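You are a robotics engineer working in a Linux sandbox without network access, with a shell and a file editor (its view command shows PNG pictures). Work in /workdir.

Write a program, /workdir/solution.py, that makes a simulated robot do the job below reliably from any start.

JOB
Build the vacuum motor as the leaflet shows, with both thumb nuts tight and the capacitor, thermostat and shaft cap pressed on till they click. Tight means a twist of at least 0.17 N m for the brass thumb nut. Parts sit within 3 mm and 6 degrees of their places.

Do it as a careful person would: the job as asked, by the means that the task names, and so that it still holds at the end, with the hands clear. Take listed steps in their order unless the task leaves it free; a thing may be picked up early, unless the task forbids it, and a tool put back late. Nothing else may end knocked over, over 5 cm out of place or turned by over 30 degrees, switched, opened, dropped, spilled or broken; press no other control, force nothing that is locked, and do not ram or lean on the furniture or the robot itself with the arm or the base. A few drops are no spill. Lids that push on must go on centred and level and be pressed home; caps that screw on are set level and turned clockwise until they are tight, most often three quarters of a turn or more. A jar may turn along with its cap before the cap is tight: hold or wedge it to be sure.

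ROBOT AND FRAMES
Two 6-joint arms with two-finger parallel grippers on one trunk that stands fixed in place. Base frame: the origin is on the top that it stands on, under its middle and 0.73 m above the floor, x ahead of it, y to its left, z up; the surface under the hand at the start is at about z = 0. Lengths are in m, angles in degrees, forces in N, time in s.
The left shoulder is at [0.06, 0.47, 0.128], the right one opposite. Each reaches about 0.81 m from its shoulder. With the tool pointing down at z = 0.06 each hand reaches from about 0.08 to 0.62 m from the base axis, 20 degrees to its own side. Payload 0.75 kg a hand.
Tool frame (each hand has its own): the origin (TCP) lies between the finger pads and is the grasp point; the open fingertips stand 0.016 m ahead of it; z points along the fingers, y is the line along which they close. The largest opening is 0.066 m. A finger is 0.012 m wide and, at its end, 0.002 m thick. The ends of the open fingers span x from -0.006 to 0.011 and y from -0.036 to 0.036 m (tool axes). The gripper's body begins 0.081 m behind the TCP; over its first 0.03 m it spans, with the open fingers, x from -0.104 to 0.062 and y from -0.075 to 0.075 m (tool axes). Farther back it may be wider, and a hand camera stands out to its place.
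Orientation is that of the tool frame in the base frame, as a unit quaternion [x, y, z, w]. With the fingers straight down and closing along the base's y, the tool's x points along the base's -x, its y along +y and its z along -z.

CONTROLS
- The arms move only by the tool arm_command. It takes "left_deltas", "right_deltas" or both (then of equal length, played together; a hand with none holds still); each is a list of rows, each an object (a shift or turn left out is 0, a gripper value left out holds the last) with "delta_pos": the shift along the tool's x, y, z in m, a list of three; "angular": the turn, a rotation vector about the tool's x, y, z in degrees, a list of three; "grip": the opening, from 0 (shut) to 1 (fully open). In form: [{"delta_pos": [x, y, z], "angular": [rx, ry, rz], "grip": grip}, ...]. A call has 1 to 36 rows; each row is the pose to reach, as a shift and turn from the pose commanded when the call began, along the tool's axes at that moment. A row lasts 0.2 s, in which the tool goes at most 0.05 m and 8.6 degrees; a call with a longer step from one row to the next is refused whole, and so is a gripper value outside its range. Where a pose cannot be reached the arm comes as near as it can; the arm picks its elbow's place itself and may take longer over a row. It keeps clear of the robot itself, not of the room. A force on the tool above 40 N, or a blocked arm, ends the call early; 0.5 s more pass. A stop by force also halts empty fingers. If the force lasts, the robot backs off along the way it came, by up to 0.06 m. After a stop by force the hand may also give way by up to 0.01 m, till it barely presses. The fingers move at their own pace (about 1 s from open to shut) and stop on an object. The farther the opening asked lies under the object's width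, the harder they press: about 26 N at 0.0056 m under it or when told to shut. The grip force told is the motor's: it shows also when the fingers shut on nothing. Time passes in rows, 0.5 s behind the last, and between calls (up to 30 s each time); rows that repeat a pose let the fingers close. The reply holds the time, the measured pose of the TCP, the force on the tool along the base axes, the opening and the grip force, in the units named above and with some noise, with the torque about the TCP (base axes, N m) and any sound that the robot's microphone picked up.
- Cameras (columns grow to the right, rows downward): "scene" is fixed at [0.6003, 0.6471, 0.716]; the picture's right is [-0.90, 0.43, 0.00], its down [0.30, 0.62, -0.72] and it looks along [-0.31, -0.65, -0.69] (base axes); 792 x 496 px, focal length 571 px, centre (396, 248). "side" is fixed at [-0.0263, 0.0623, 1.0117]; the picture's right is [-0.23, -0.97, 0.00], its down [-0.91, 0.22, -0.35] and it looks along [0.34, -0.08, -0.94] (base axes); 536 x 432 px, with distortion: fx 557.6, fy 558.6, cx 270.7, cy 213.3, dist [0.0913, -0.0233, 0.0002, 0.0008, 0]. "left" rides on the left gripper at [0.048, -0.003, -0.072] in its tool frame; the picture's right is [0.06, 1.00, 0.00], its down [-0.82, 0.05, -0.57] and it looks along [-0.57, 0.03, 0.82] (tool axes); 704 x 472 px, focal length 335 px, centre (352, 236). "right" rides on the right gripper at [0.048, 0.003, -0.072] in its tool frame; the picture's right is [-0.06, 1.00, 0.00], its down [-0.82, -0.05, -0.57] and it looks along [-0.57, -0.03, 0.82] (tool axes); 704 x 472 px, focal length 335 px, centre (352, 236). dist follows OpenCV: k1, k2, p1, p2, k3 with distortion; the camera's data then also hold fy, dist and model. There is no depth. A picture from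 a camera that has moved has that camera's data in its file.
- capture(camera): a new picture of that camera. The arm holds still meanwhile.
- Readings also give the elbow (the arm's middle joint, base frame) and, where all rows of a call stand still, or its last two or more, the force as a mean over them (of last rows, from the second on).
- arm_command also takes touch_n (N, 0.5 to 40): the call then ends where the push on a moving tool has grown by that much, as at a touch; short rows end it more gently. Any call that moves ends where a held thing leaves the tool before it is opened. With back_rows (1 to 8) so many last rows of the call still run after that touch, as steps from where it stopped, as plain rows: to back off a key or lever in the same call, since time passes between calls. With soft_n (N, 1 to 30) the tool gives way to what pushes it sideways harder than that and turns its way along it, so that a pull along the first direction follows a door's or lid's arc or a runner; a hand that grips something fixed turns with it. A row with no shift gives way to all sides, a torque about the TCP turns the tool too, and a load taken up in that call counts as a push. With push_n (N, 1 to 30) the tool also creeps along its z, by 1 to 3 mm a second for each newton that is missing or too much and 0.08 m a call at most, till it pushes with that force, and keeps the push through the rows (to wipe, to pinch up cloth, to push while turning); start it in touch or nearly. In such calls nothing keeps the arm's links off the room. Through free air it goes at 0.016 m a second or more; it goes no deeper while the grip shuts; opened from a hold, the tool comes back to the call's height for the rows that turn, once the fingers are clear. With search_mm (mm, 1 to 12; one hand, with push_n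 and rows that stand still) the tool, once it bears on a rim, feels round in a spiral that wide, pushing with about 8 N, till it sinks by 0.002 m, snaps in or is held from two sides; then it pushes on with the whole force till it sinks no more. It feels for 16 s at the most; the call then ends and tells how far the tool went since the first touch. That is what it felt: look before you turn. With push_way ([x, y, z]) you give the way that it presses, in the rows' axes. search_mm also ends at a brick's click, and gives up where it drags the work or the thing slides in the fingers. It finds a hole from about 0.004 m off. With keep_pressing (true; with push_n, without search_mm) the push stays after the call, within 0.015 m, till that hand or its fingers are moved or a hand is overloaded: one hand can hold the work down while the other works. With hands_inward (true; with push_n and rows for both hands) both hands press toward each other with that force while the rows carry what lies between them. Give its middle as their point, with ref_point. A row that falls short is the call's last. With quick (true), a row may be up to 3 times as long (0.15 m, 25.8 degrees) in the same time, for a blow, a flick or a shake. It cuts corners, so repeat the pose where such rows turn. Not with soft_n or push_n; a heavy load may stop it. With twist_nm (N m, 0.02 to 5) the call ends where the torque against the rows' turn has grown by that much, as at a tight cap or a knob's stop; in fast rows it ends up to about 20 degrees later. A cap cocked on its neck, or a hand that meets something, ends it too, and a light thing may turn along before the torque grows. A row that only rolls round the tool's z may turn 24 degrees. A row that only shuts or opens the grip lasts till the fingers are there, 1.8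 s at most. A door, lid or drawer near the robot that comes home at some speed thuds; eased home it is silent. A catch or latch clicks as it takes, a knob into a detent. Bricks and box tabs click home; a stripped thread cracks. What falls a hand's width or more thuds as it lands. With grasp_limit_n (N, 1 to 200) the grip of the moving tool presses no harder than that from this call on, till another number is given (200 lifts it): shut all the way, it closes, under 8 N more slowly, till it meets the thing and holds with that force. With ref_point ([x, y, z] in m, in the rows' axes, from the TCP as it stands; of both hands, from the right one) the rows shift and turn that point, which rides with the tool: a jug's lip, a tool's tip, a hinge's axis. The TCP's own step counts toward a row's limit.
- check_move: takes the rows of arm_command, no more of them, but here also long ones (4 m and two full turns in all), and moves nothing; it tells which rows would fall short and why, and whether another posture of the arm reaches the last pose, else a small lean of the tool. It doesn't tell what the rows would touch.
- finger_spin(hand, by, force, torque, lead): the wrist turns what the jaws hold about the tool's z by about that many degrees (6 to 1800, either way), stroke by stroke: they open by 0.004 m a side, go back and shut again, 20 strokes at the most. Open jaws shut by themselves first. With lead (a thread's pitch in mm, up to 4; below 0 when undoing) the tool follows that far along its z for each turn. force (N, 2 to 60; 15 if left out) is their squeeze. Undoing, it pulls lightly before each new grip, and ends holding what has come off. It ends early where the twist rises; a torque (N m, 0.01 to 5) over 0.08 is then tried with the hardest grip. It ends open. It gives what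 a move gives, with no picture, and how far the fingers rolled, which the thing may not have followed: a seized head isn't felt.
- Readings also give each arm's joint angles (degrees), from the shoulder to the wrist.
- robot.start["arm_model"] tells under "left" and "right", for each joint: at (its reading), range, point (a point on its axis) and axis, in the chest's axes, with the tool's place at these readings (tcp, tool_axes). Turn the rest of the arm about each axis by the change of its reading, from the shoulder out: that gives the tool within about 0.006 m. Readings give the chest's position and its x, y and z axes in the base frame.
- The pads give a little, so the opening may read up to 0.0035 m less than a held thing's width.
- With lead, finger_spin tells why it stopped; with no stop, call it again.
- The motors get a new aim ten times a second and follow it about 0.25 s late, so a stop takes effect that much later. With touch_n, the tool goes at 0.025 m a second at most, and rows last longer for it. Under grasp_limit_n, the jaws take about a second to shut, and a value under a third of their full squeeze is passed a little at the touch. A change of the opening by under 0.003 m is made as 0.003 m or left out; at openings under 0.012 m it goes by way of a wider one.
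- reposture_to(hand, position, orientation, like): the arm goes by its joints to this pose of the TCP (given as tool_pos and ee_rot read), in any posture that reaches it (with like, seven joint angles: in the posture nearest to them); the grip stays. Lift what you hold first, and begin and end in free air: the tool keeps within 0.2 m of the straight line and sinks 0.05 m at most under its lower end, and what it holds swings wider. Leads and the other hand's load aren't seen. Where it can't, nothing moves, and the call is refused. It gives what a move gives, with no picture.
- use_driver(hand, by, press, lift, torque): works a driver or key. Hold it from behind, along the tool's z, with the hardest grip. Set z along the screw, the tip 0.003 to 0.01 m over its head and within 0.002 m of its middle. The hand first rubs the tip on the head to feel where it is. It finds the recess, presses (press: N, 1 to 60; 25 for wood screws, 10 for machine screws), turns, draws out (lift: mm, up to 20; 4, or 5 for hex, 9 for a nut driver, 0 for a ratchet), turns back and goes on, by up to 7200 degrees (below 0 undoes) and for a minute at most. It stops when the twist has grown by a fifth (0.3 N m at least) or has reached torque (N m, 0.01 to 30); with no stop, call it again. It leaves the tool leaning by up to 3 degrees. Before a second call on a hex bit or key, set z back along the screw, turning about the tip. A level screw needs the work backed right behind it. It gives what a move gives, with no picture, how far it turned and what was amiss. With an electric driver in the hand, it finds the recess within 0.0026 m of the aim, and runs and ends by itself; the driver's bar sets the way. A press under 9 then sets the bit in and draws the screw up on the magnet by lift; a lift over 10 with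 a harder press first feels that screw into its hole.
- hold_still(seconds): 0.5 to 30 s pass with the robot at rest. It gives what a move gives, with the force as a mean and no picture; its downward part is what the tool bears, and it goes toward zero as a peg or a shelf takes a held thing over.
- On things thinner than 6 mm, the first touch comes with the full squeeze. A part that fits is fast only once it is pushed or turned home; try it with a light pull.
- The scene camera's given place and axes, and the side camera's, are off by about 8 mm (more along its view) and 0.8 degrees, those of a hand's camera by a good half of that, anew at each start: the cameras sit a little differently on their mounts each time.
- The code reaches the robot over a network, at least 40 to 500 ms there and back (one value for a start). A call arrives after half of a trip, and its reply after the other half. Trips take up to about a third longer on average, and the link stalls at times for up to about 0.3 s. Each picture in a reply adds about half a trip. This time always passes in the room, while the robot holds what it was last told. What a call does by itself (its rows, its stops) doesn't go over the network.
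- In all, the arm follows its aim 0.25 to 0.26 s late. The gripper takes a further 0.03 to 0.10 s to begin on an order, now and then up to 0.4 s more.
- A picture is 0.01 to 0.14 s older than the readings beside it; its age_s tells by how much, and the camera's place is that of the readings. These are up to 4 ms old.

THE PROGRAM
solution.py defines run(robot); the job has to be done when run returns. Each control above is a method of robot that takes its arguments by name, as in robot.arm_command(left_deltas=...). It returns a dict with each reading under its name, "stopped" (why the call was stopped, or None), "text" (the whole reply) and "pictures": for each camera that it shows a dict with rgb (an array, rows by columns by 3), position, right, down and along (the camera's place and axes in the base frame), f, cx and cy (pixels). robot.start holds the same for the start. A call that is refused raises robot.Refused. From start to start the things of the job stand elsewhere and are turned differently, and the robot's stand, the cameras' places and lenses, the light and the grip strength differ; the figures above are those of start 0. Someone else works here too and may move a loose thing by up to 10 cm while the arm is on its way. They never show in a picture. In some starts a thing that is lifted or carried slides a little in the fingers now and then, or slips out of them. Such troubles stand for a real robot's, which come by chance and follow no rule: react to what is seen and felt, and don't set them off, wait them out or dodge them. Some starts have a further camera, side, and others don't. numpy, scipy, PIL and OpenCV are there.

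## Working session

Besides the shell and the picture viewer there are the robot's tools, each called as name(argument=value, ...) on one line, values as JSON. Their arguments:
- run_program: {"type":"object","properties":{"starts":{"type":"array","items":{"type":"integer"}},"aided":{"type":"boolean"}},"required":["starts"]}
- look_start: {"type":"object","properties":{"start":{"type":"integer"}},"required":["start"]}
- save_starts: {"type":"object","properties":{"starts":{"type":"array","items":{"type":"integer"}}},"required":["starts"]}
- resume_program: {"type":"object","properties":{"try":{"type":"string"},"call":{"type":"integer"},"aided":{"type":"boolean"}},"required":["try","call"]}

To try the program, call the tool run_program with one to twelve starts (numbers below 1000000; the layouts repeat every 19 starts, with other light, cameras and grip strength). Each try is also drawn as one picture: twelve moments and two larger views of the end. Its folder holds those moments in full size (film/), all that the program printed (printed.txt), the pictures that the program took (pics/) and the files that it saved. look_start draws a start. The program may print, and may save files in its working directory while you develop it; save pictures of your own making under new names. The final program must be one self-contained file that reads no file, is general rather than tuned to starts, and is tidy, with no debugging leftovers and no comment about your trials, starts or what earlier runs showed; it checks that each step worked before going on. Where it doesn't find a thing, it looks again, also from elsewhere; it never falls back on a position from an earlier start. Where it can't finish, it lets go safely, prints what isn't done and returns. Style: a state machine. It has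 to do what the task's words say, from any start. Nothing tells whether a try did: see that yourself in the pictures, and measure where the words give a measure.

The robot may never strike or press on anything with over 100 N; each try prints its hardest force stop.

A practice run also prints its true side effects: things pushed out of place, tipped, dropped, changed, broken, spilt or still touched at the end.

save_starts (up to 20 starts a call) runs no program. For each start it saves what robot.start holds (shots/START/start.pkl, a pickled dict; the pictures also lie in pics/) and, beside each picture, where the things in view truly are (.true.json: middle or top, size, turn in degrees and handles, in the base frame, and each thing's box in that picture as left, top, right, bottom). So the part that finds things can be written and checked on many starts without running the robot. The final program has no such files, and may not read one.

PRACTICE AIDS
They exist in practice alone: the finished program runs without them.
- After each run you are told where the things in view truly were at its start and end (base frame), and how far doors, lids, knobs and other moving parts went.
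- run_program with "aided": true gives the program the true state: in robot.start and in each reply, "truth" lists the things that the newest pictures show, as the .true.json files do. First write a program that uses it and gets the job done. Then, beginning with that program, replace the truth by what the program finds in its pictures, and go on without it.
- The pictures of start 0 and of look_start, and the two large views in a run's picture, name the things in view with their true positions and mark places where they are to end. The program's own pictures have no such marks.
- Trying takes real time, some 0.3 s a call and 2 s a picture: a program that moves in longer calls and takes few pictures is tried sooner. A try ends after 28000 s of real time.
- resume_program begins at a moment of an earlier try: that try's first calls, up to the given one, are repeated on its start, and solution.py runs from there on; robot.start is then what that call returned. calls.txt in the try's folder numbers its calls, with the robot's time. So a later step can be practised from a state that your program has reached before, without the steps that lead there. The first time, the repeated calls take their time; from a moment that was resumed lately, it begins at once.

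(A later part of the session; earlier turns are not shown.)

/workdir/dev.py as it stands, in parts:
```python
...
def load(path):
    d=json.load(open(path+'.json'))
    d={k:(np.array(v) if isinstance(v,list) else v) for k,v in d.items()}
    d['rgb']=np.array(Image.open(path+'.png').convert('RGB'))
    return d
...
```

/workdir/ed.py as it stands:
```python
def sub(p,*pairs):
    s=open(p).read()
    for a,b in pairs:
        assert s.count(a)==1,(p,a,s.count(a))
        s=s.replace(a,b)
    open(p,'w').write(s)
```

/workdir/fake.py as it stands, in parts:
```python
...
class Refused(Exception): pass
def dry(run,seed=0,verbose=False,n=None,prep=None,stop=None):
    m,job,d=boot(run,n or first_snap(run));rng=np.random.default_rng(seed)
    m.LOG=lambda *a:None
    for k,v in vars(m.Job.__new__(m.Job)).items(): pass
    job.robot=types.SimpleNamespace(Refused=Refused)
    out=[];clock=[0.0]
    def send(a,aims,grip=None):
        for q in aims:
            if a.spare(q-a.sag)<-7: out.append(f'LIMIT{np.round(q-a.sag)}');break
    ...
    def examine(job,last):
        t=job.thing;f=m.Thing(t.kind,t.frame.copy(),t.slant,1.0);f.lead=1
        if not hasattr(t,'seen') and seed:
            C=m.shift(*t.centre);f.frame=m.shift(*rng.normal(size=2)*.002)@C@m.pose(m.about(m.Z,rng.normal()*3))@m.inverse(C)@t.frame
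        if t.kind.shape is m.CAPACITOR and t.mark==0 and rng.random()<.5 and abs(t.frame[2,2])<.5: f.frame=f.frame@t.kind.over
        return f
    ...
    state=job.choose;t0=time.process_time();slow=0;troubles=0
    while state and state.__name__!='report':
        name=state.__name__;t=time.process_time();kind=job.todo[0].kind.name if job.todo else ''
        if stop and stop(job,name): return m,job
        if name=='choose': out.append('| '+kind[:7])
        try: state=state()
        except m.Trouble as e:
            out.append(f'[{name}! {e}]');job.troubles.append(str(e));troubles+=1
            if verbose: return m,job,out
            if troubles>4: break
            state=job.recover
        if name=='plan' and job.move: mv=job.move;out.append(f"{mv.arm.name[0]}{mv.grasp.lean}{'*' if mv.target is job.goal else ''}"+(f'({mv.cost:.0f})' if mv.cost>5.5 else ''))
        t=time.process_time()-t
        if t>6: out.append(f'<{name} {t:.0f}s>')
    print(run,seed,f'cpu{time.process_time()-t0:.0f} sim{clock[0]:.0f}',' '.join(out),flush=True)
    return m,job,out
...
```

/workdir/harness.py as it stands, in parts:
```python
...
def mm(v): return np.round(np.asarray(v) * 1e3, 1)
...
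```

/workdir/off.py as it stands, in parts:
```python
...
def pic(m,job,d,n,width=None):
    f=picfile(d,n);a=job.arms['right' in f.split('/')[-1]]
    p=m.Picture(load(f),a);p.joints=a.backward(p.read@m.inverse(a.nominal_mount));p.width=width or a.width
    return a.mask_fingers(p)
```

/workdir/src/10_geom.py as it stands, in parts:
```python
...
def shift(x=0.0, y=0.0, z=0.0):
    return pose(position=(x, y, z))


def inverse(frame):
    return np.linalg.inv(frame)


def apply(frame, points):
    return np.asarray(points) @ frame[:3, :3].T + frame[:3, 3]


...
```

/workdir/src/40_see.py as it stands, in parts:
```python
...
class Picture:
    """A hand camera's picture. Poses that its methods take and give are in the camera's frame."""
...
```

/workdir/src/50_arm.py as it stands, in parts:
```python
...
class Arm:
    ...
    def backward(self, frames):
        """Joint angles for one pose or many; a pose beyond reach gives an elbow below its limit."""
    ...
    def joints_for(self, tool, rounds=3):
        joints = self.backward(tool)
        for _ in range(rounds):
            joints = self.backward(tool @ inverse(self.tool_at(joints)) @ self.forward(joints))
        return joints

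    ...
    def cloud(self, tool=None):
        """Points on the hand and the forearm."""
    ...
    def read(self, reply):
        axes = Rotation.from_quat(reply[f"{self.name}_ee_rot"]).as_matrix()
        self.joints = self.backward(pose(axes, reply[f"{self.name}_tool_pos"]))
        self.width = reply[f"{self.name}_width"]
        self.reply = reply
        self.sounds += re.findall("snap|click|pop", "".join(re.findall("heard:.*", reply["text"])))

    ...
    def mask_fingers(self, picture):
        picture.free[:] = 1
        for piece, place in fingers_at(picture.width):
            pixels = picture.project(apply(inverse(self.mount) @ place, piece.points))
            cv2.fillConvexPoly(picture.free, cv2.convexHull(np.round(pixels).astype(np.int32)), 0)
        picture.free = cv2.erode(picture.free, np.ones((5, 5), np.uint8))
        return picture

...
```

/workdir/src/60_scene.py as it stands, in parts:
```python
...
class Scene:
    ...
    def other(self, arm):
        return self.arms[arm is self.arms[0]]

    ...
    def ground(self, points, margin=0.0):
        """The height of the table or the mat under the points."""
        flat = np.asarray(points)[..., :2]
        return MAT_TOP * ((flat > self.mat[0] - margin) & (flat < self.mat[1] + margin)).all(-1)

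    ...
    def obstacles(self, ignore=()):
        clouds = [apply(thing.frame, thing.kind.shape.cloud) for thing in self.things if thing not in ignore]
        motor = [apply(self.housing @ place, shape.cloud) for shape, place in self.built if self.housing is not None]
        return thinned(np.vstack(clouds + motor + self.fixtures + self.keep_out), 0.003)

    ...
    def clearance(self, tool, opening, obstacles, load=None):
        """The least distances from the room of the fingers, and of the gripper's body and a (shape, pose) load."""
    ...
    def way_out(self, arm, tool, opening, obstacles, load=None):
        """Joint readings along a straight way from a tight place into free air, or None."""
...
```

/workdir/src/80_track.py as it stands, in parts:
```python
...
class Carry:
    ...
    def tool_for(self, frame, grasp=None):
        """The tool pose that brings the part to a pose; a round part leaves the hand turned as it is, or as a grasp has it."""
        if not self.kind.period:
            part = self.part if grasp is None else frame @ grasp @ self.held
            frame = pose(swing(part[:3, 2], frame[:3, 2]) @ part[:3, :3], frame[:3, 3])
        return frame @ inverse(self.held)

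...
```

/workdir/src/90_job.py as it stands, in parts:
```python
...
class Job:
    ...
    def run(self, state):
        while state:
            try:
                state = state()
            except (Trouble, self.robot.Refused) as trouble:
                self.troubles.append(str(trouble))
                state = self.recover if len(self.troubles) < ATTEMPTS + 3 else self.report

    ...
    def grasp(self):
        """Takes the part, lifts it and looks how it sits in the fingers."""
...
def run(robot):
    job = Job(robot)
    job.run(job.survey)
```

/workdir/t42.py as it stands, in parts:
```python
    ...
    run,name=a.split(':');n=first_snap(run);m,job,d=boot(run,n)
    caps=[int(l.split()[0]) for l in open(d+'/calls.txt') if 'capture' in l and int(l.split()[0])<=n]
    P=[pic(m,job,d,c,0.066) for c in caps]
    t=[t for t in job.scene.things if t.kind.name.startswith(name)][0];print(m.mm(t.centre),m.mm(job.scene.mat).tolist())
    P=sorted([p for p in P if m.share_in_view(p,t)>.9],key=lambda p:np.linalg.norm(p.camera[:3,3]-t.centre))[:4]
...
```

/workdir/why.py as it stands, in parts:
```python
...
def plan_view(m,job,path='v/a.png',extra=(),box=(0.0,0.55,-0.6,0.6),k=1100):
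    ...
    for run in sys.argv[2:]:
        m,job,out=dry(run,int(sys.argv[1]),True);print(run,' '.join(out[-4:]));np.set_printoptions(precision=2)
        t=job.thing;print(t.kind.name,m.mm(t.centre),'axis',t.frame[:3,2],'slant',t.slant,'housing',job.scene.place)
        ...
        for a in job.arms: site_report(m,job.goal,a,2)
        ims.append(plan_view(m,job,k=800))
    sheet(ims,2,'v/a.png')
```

View /workdir/v/a.png

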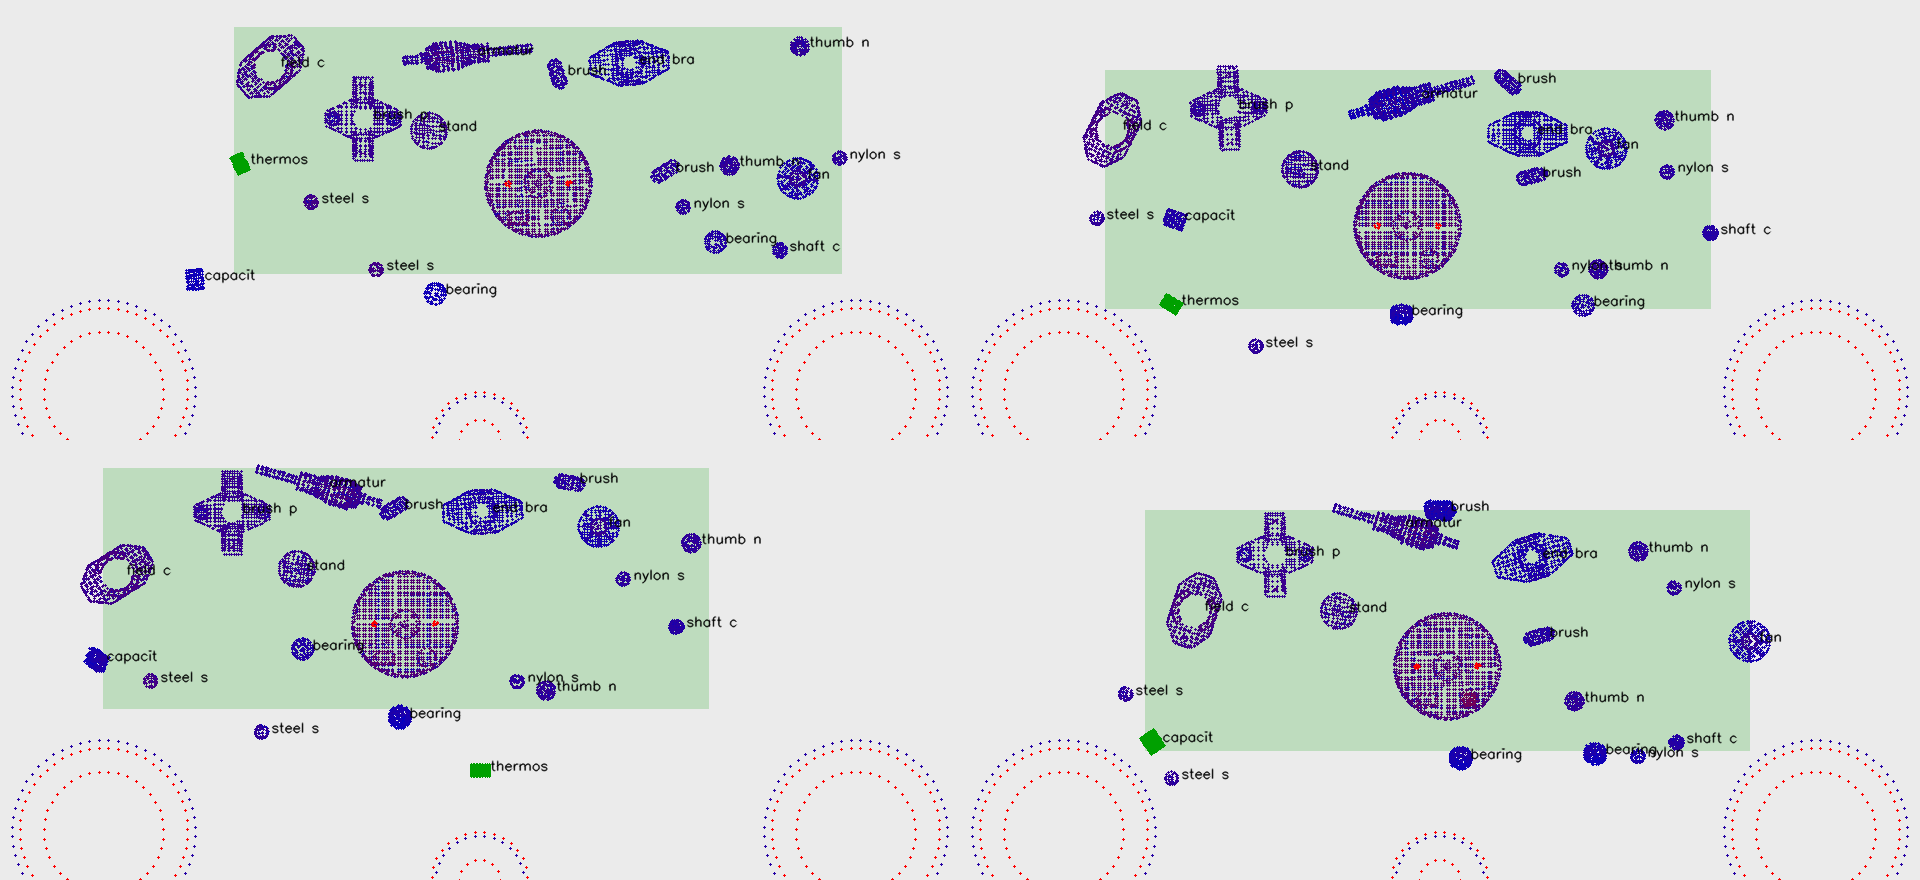

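```bash
cd /workdir && ls runs/032_start4 runs/032_start4/pics | head -20; ls runs/008_start4/pics | head -8; ls runs/032_start4/dbg | head -50 | tr '\n' ' '
```

```text
runs/032_start4:
log.txt
pics
printed.txt
sends.pkl
snap
solution.py

runs/032_start4/pics:
000_left.json
000_left.png
000_right.json
000_right.png
000_scene.json
000_scene.png
000_side.json
000_side.png
007_left.json
007_left.png
010_left.json
000_left.json
000_left.png
000_right.json
000_right.png
000_scene.json
000_scene.png
000_side.json
000_side.pngls: cannot access 'runs/032_start4/dbg': No such file or directory
```

```bash
cd /workdir && cat >> off.py <<'E'
def all_pics(m,job,d,upto):
    out=[]
    for f in sorted(glob.glob(d+'/pics/*.png')):
        k=int(f.split('/')[-1].split('_')[0])
        if 0<k<=upto:
            a=job.arms['right' in f.split('/')[-1]];p=m.Picture(load(f[:-4]),a);p.joints=a.backward(p.read@m.inverse(a.nominal_mount));p.width=.066;out.append(a.mask_fingers(p))
    return out
E
python3 - <<'E'
from ed import sub
sub('t42.py',('''    caps=[int(l.split()[0]) for l in open(d+'/calls.txt') if 'capture' in l and int(l.split()[0])<=n]
    P=[pic(m,job,d,c,0.066) for c in caps]
''','''    P=all_pics(m,job,d,n)
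'''))
E
python3 t42.py 032_start4:therm 032_start11:therm 032_start1:capa
```

```text
[345.4 299.8   7.5] [[208.6, -451.3], [515.9, 306.8]]
[169.7 335.9   7.8] [[164.5, -338.1], [461.6, 417.6]]
[169.  359.6  18.6] [[162.5, -387.0], [461.6, 368.7]]
```

View /workdir/v/a.png

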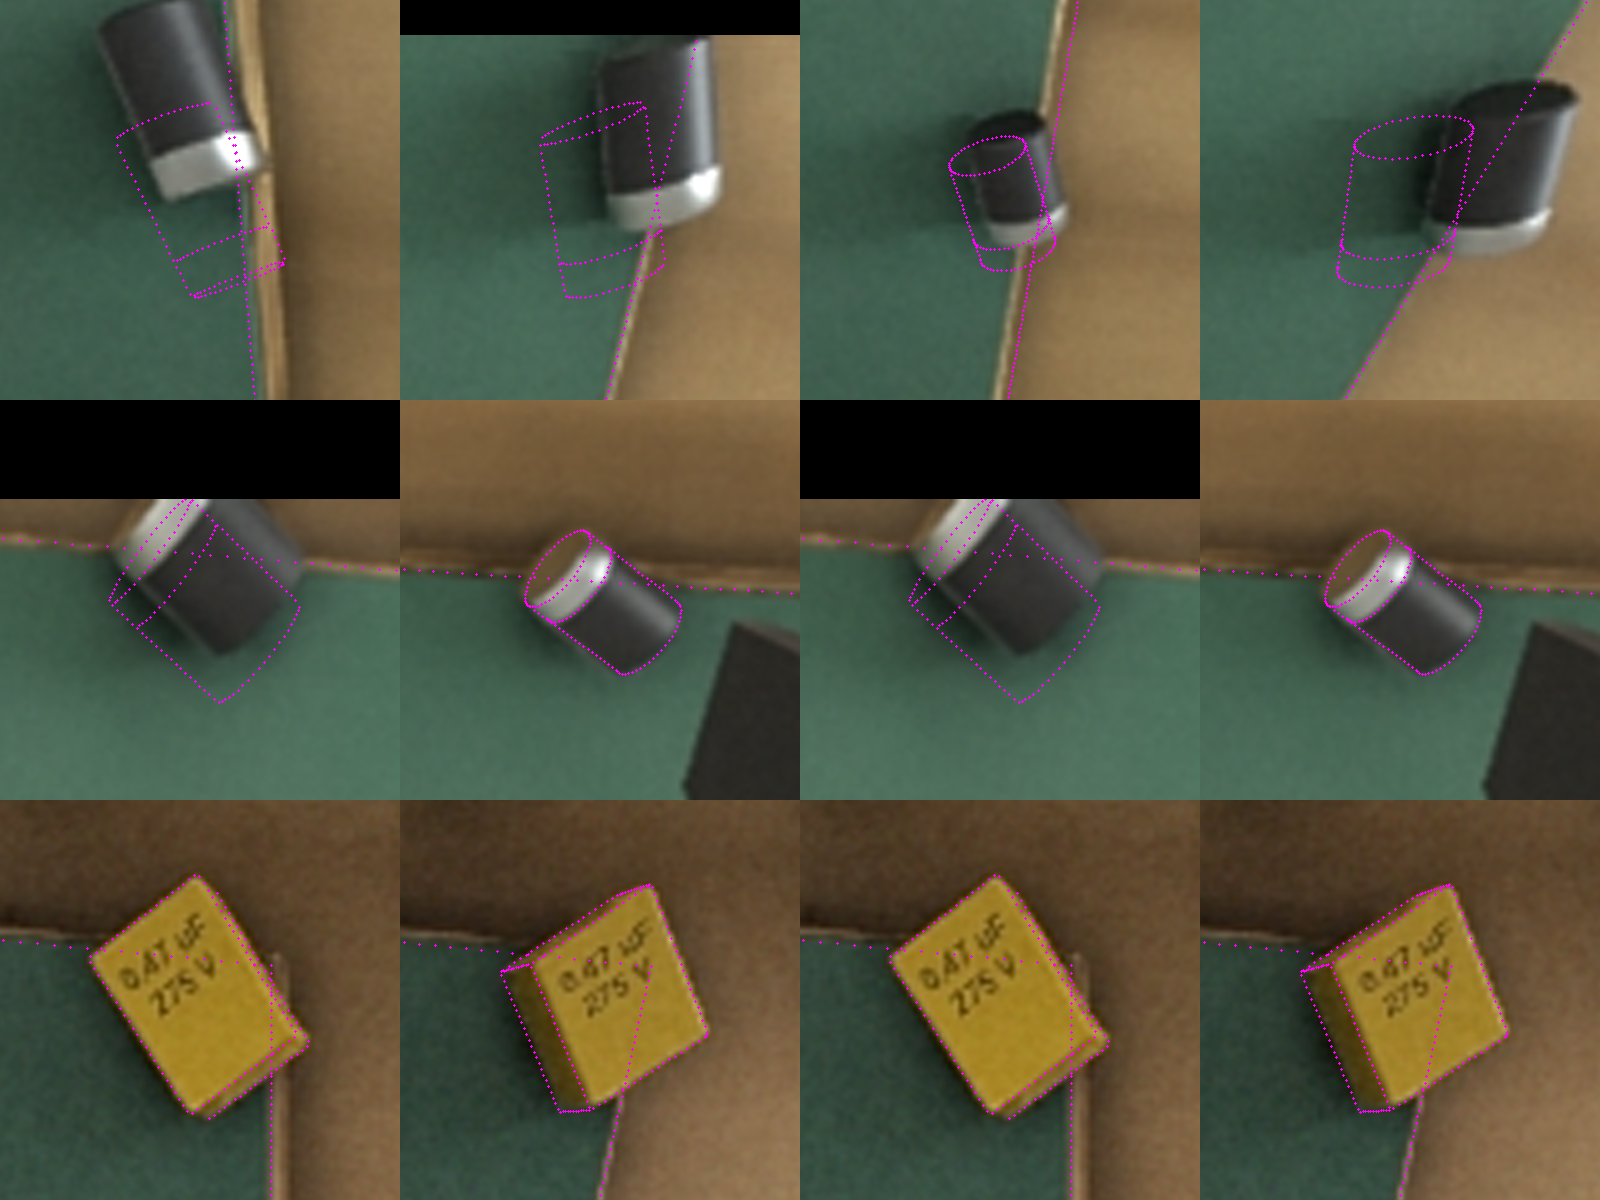

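```bash
cd /workdir && python3 - <<'E'
from ed import sub
sub('why.py',("m,job,out=dry(run,int(sys.argv[1]),True);","run,_,skip=run.partition(':');m,job,out=dry(run,int(sys.argv[1]),True,skip=int(skip or 0));"),
("ims.append(plan_view(m,job,k=800))","""mv=job.move;extra=[]
        if mv and 'way' in out[-1]:
            a=mv.arm;c=job.carry;load=c and (c.kind.shape,c.held);op=c.grasp.width if c else .066
            goal=m.shift(z=m.HOVER)@c.tool_for(c.goal,mv.grasp.frame) if c else m.shift(z=mv.source.rise)@mv.start@mv.grasp.frame
            ob=np.vstack([job.scene.obstacles(),job.scene.other(a).cloud()]);extra=[a.cloud(),a.cloud(goal),job.scene.other(a).cloud()]
            for nm,T in(('from',a.tool),('to',goal)):
                w=job.scene.way_out(a,T,op,ob,load);print(nm,m.mm(T[:3,3]),a.joints_for(T).round(),m.mm(job.scene.clearance(T,op,ob,load)),w and len(w))
        ims.append(plan_view(m,job,k=800,extra=extra))"""))
sub('fake.py',("prep=None,stop=None","prep=None,stop=None,skip=0"),("if verbose: return","if verbose and troubles>skip: return"),
("f.frame=m.shift(*rng.normal(size=2)*.002)","f.frame=m.shift(*rng.normal(size=2)*.0015)"),
("        if t.kind.shape is m.CAPACITOR","""        if not t.slant: f.frame=m.shift(z=job.scene.ground(f.centre)-m.apply(f.frame,t.kind.shape.cloud)[:,2].min()+rng.normal()*.001*(seed>0))@f.frame
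        if t.kind.shape is m.CAPACITOR"""))
E
python3 why.py 1 032_start7 032_start8 032_start10 032_start5 032_start10:1 032_start3:1 2>&1 | cut -c1-200
```

```text
032_start7 | thermos l-40 l10* [approach! there is no way to the part]
thermostat [135.1  -0.1   6.7] axis [ 0. -0.  1.] slant 0 housing [270.77  41.1  -90.5 ]
left 45 reachable of 120
   lean 0 grip(0, 18, 90, 15.6) c0.7 strain 0.4 clear [14.1 20. ] z[-0.  0. -1.] stance 0.8
   lean -10 grip(0, 18, 90, 15.6) c0.7 strain 0.6 clear [13.2 19.8] z[-0.16  0.06 -0.98] stance 0.9
   lean 10 grip(0, 18, 90, 15.6) c0.7 strain 0.3 clear [13.2 16.5] z[-0.11 -0.13 -0.98] stance 0.8
   lean -20 grip(0, 18, 90, 15.6) c0.7 strain 0.8 clear [12.4 19.8] z[-0.32  0.12 -0.94] stance 1.1
right 45 reachable of 120
   lean 0 grip(0, 18, 90, 15.6) c0.7 strain 0.5 clear [14.1 20. ] z[-0.  0. -1.] stance 0.8
   lean -10 grip(0, 18, 90, 15.6) c0.7 strain 0.7 clear [13.2 19.8] z[-0.16  0.06 -0.98] stance 1.0
   lean 10 grip(0, 18, 90, 15.6) c0.7 strain 0.6 clear [13.2 16.5] z[-0.11 -0.13 -0.98] stance 0.8
   lean -20 grip(0, 18, 90, 15.6) c0.7 strain 0.9 clear [12.4 19.8] z[-0.32  0.12 -0.94] stance 1.1
goal
left 21 reachable of 120
   lean 10 grip(0, 18, 90, 15.6) c0.7 strain 0.4 clear [ 9.2 15.5] z[ 0.17 -0.   -0.98] stance 0.9
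   lean -10 grip(0, 18, 90, 15.6) c0.7 strain 0.6 clear [ 8.8 17.2] z[ 0.15  0.09 -0.98] stance 1.2
right 21 reachable of 120
   lean 10 grip(0, 18, 90, 15.6) c0.7 strain 0.4 clear [ 9.2 15.5] z[ 0.17 -0.   -0.98] stance 1.0
   lean -10 grip(0, 18, 90, 15.6) c0.7 strain 0.7 clear [ 8.8 17.2] z[ 0.15  0.09 -0.98] stance 1.3
from [139.1  10.7  69.7] [-70.  13. 115. -53.  31. -99.] [20.1 21.9] []
to [134.8  -0.4  70.9] [-78.  24.  88.  -7.  63.  55.] [19.6 16.5] 2
032_start8 1 cpu27 sim959 | thermos l50 r10* | capacit l50 l30* | bearing r50* <plan 8s> | steel s l20* | steel s l20* | field c l10* | armatur l-50* | brush p l20* | brush r10* | brush r10* | nylon s
032_start8 | fan r10* | shaft c r10*
shaft cap [ 156.6 -290.7    6.5] axis [-0. -0.  1.] slant 0 housing [318.25 -10.8  -90.15]
left 0 reachable of 120
right 45 reachable of 120
   lean 0 grip(0, 8.5, 90, 17.2) c0.7 strain 0.5 clear [ 8.1 19.8] z[ 0.  0. -1.] stance 0.8
   lean 10 grip(0, 8.5, 90, 17.2) c0.7 strain 0.5 clear [ 7.3 28.9] z[-0.17 -0.02 -0.99] stance 1.0
   lean -10 grip(0, 8.5, 90, 17.2) c0.7 strain 0.6 clear [ 7.3 26.7] z[-0.17 -0.02 -0.99] stance 0.9
   lean -20 grip(0, 8.5, 90, 17.2) c0.7 strain 0.7 clear [ 6.5 30.6] z[-0.34 -0.03 -0.94] stance 1.0
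goal
left 16 reachable of 120
   lean -10 grip(0, 8.5, 90, 17.2) c0.7 strain 1.2 clear [ 5.8 40. ] z[ 0.13 -0.11 -0.98] stance 1.6
   lean 20 grip(0, 8.5, 90, 17.2) c0.7 strain 0.4 clear [ 5. 40.] z[ 0.06 -0.34 -0.94] stance 0.7
right 18 reachable of 120
   lean 10 grip(0, 8.5, 90, 17.2) c0.7 strain 0.3 clear [ 5.8 40. ] z[ 0.11  0.13 -0.98] stance 0.7
   lean -10 grip(0, 8.5, 90, 17.2) c0.7 strain 0.9 clear [ 5.7 40. ] z[ 0.16  0.06 -0.98] stance 1.3
032_start10 r20* | bearing l40* [bring! there is no way to the motor]
bearing [181.9 170.8  16.6] axis [-0. -0.  1.] slant 0 housing [292.28  52.14 -89.26]
left 90 reachable of 120
   lean 0 grip(0, 9, 90, 26) c0.7 strain 0.5 clear [ 8.1 30.6] z[ 0.  0. -1.] stance 0.7
   lean 10 grip(0, 9, 90, 26) c0.7 strain 0.4 clear [ 7.2 40. ] z[-0.08 -0.15 -0.99] stance 0.6
   lean -10 grip(0, 9, 90, 26) c0.7 strain 0.7 clear [ 7.2 40. ] z[-0.08 -0.15 -0.99] stance 0.8
   lean -20 grip(0, 9, 90, 26) c0.7 strain 1.0 clear [ 6.5 39.9] z[-0.17 -0.3  -0.94] stance 1.1
right 60 reachable of 120
   lean -20 grip(0, 9, 90, 26) c0.7 strain 1.3 clear [ 6.4 20. ] z[ 0.17  0.3  -0.94] stance 1.9
   lean 20 grip(0, 9, 90, 26) c0.7 strain 1.0 clear [ 6.4 13.8] z[ 0.11  0.32 -0.94] stance 1.4
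   lean 30 grip(0, 9, 90, 26) c0.7 strain 0.6 clear [ 5.8 13.7] z[ 0.25  0.44 -0.86] stance 1.2
   lean -30 grip(0, 9, 90, 26) c0.7 strain 1.2 clear [ 5.8 11. ] z[ 0.25  0.44 -0.86] stance 2.1
goal
left 78 reachable of 120
   lean -45 grip(0, 9, 90, 26) c0.7 strain 1.3 clear [ 2.  24.4] z[-0.69 -0.13 -0.71] stance 2.2
   lean 45 grip(0, 9, 90, 26) c0.7 strain 1.2 clear [ 2. 23.] z[-0.69 -0.13 -0.71] stance 2.0
right 78 reachable of 120
   lean 50 grip(0, 9, 90, 26) c0.7 strain 1.3 clear [1.8 7.5] z[-0.27  0.72 -0.64] stance 2.7
   lean 50 grip(0, 9, 90, 26) c0.3 strain 1.4 clear [0.4 6. ] z[-0.14  0.75 -0.64] stance inf
from [173.3 169.6  68.5] [ -92.    7.  124.   42.   65. -127.] [40.  34.2] []
to [301.6  52.3 100.9] [-48.  46.  51. -31. 106. 127.] [ 7.6 17.8] None
032_start5 | thermos l-40 l10* [approach! there is no way to the part]
thermostat [136.3   0.3   6.6] axis [ 0. -0.  1.] slant 0 housing [270.61  43.21 -90.16]
left 45 reachable of 120
   lean 0 grip(0, 18, 90, 15.6) c0.7 strain 0.4 clear [14.  20.7] z[-0.  0. -1.] stance 0.8
   lean -10 grip(0, 18, 90, 15.6) c0.7 strain 0.6 clear [13.1 21. ] z[-0.16  0.06 -0.98] stance 0.9
   lean 10 grip(0, 18, 90, 15.6) c0.7 strain 0.6 clear [13.1 17.7] z[-0.11  0.13 -0.98] stance 0.8
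   lean -20 grip(0, 18, 90, 15.6) c0.7 strain 0.8 clear [12.4 21. ] z[-0.32  0.12 -0.94] stance 1.1
right 45 reachable of 120
   lean 0 grip(0, 18, 90, 15.6) c0.7 strain 0.5 clear [14.  20.7] z[-0.  0. -1.] stance 0.8
   lean -10 grip(0, 18, 90, 15.6) c0.7 strain 0.6 clear [13.1 21. ] z[-0.16  0.06 -0.98] stance 0.9
   lean 10 grip(0, 18, 90, 15.6) c0.7 strain 0.3 clear [13.1 17.7] z[-0.11  0.13 -0.98] stance 0.8
   lean -20 grip(0, 18, 90, 15.6) c0.7 strain 0.8 clear [12.4 21. ] z[-0.32  0.12 -0.94] stance 1.1
goal
left 21 reachable of 120
   lean 10 grip(0, 18, 90, 15.6) c0.7 strain 0.3 clear [ 9.2 16.8] z[ 0.17 -0.03 -0.98] stance 0.9
   lean -10 grip(0, 18, 90, 15.6) c0.7 strain 0.6 clear [ 8.8 17.2] z[ 0.15  0.09 -0.98] stance 1.2
right 21 reachable of 120
   lean 10 grip(0, 18, 90, 15.6) c0.7 strain 0.5 clear [ 9.2 16.8] z[ 0.17 -0.03 -0.98] stance 1.0
   lean -10 grip(0, 18, 90, 15.6) c0.7 strain 0.7 clear [ 8.8 17.2] z[ 0.15  0.09 -0.98] stance 1.3
from [139.2  10.5  67.8] [ -70.   14.  115.  -55.   31. -100.] [18.5 22.5] 3
to [136.1   0.   70.8] [-77.  24.  88.  -9.  62.  53.] [20.9 17.2] 2
032_start10 l0 l-40*(6) <plan 6s> [bring! there is no way to the motor]
bearing [124.4  37.4   5.6] axis [0. 0. 1.] slant 0 housing [292.28  52.14 -89.26]
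left 90 reachable of 120
   lean 0 grip(0, 9, 90, 26) c0.7 strain 0.4 clear [ 9.1 15.9] z[-0. -0. -1.] stance 1.0
   lean -10 grip(0, 9, 90, 26) c0.7 strain 0.6 clear [ 8.3 18.2] z[-0.17  0.   -0.98] stance 1.1
   lean 10 grip(0, 9, 90, 26) c0.7 strain 0.3 clear [ 8.3 15.6] z[-0.06 -0.16 -0.98] stance 0.9
   lean -20 grip(0, 9, 90, 26) c0.7 strain 0.7 clear [ 7.5 18. ] z[-0.3   0.17 -0.94] stance 1.3
right 90 reachable of 120
   lean 0 grip(0, 9, 90, 26) c0.7 strain 0.5 clear [ 9.1 15.9] z[-0. -0. -1.] stance 1.0
   lean -10 grip(0, 9, 90, 26) c0.7 strain 0.7 clear [ 8.3 18.2] z[-0.17  0.   -0.98] stance 1.1
   lean -20 grip(0, 9, 90, 26) c0.7 strain 0.9 clear [ 7.5 18. ] z[-0.3   0.17 -0.94] stance 1.4
   lean 20 grip(0, 9, 90, 26) c0.7 strain 0.6 clear [ 7.5 20.3] z[-0.26  0.22 -0.94] stance 1.1
goal
left 78 reachable of 120
   lean -45 grip(0, 9, 90, 26) c0.7 strain 1.3 clear [ 2.  24.4] z[-0.69 -0.13 -0.71] stance 2.2
   lean 45 grip(0, 9, 90, 26) c0.7 strain 1.2 clear [ 2. 23.] z[-0.69 -0.13 -0.71] stance 2.0
right 78 reachable of 120
   lean 50 grip(0, 9, 90, 26) c0.7 strain 1.3 clear [1.8 7.5] z[-0.27  0.72 -0.64] stance 2.7
   lean 50 grip(0, 9, 90, 26) c0.3 strain 1.4 clear [0.4 6. ] z[-0.14  0.75 -0.64] stance inf
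from [131.5  26.   54.8] [-76.  53.  47. -12. 116. -19.] [40.  17.8] 3
to [304.4  52.3  97.9] [-48.  47.  50. -31. 107. -53.] [ 8.5 17.8] None
032_start3 | thumb n [plan! no grasp was found] | thumb n [plan! no grasp was found]
thumb nut [ 399.5 -328.    10.4] axis [ 0.01 -0.   -1.  ] slant 0 housing [322.2   92.1  -89.75]
left 0 reachable of 120
right 45 reachable of 120
   lean -180 grip(0, 17, 90, 22) c0.7 strain 0.5 clear [ 4.7 40. ] z[ 0.01 -0.   -1.  ] stance 0.9
   lean -170 grip(0, 17, 90, 22) c0.7 strain 0.5 clear [ 4. 40.] z[-0.15  0.07 -0.99] stance 0.9
   lean 170 grip(0, 17, 90, 22) c0.7 strain 0.5 clear [ 4. 40.] z[-0.15  0.07 -0.99] stance 1.1
   lean -160 grip(0, 17, 90, 22) c0.7 strain 0.7 clear [ 3.2 40. ] z[-0.3   0.15 -0.94] stance 1.3
goal
left 3 reachable of 120
   lean 0 grip(0, 17, 90, 22) c0.7 strain 0.6 clear [11. 40.] z[ 0.  0. -1.] stance 0.7
   lean 0 grip(0, 17, 90, 22) c0.3 strain 0.6 clear [10.8 40. ] z[ 0.  0. -1.] stance 0.7
right 0 reachable of 120
```

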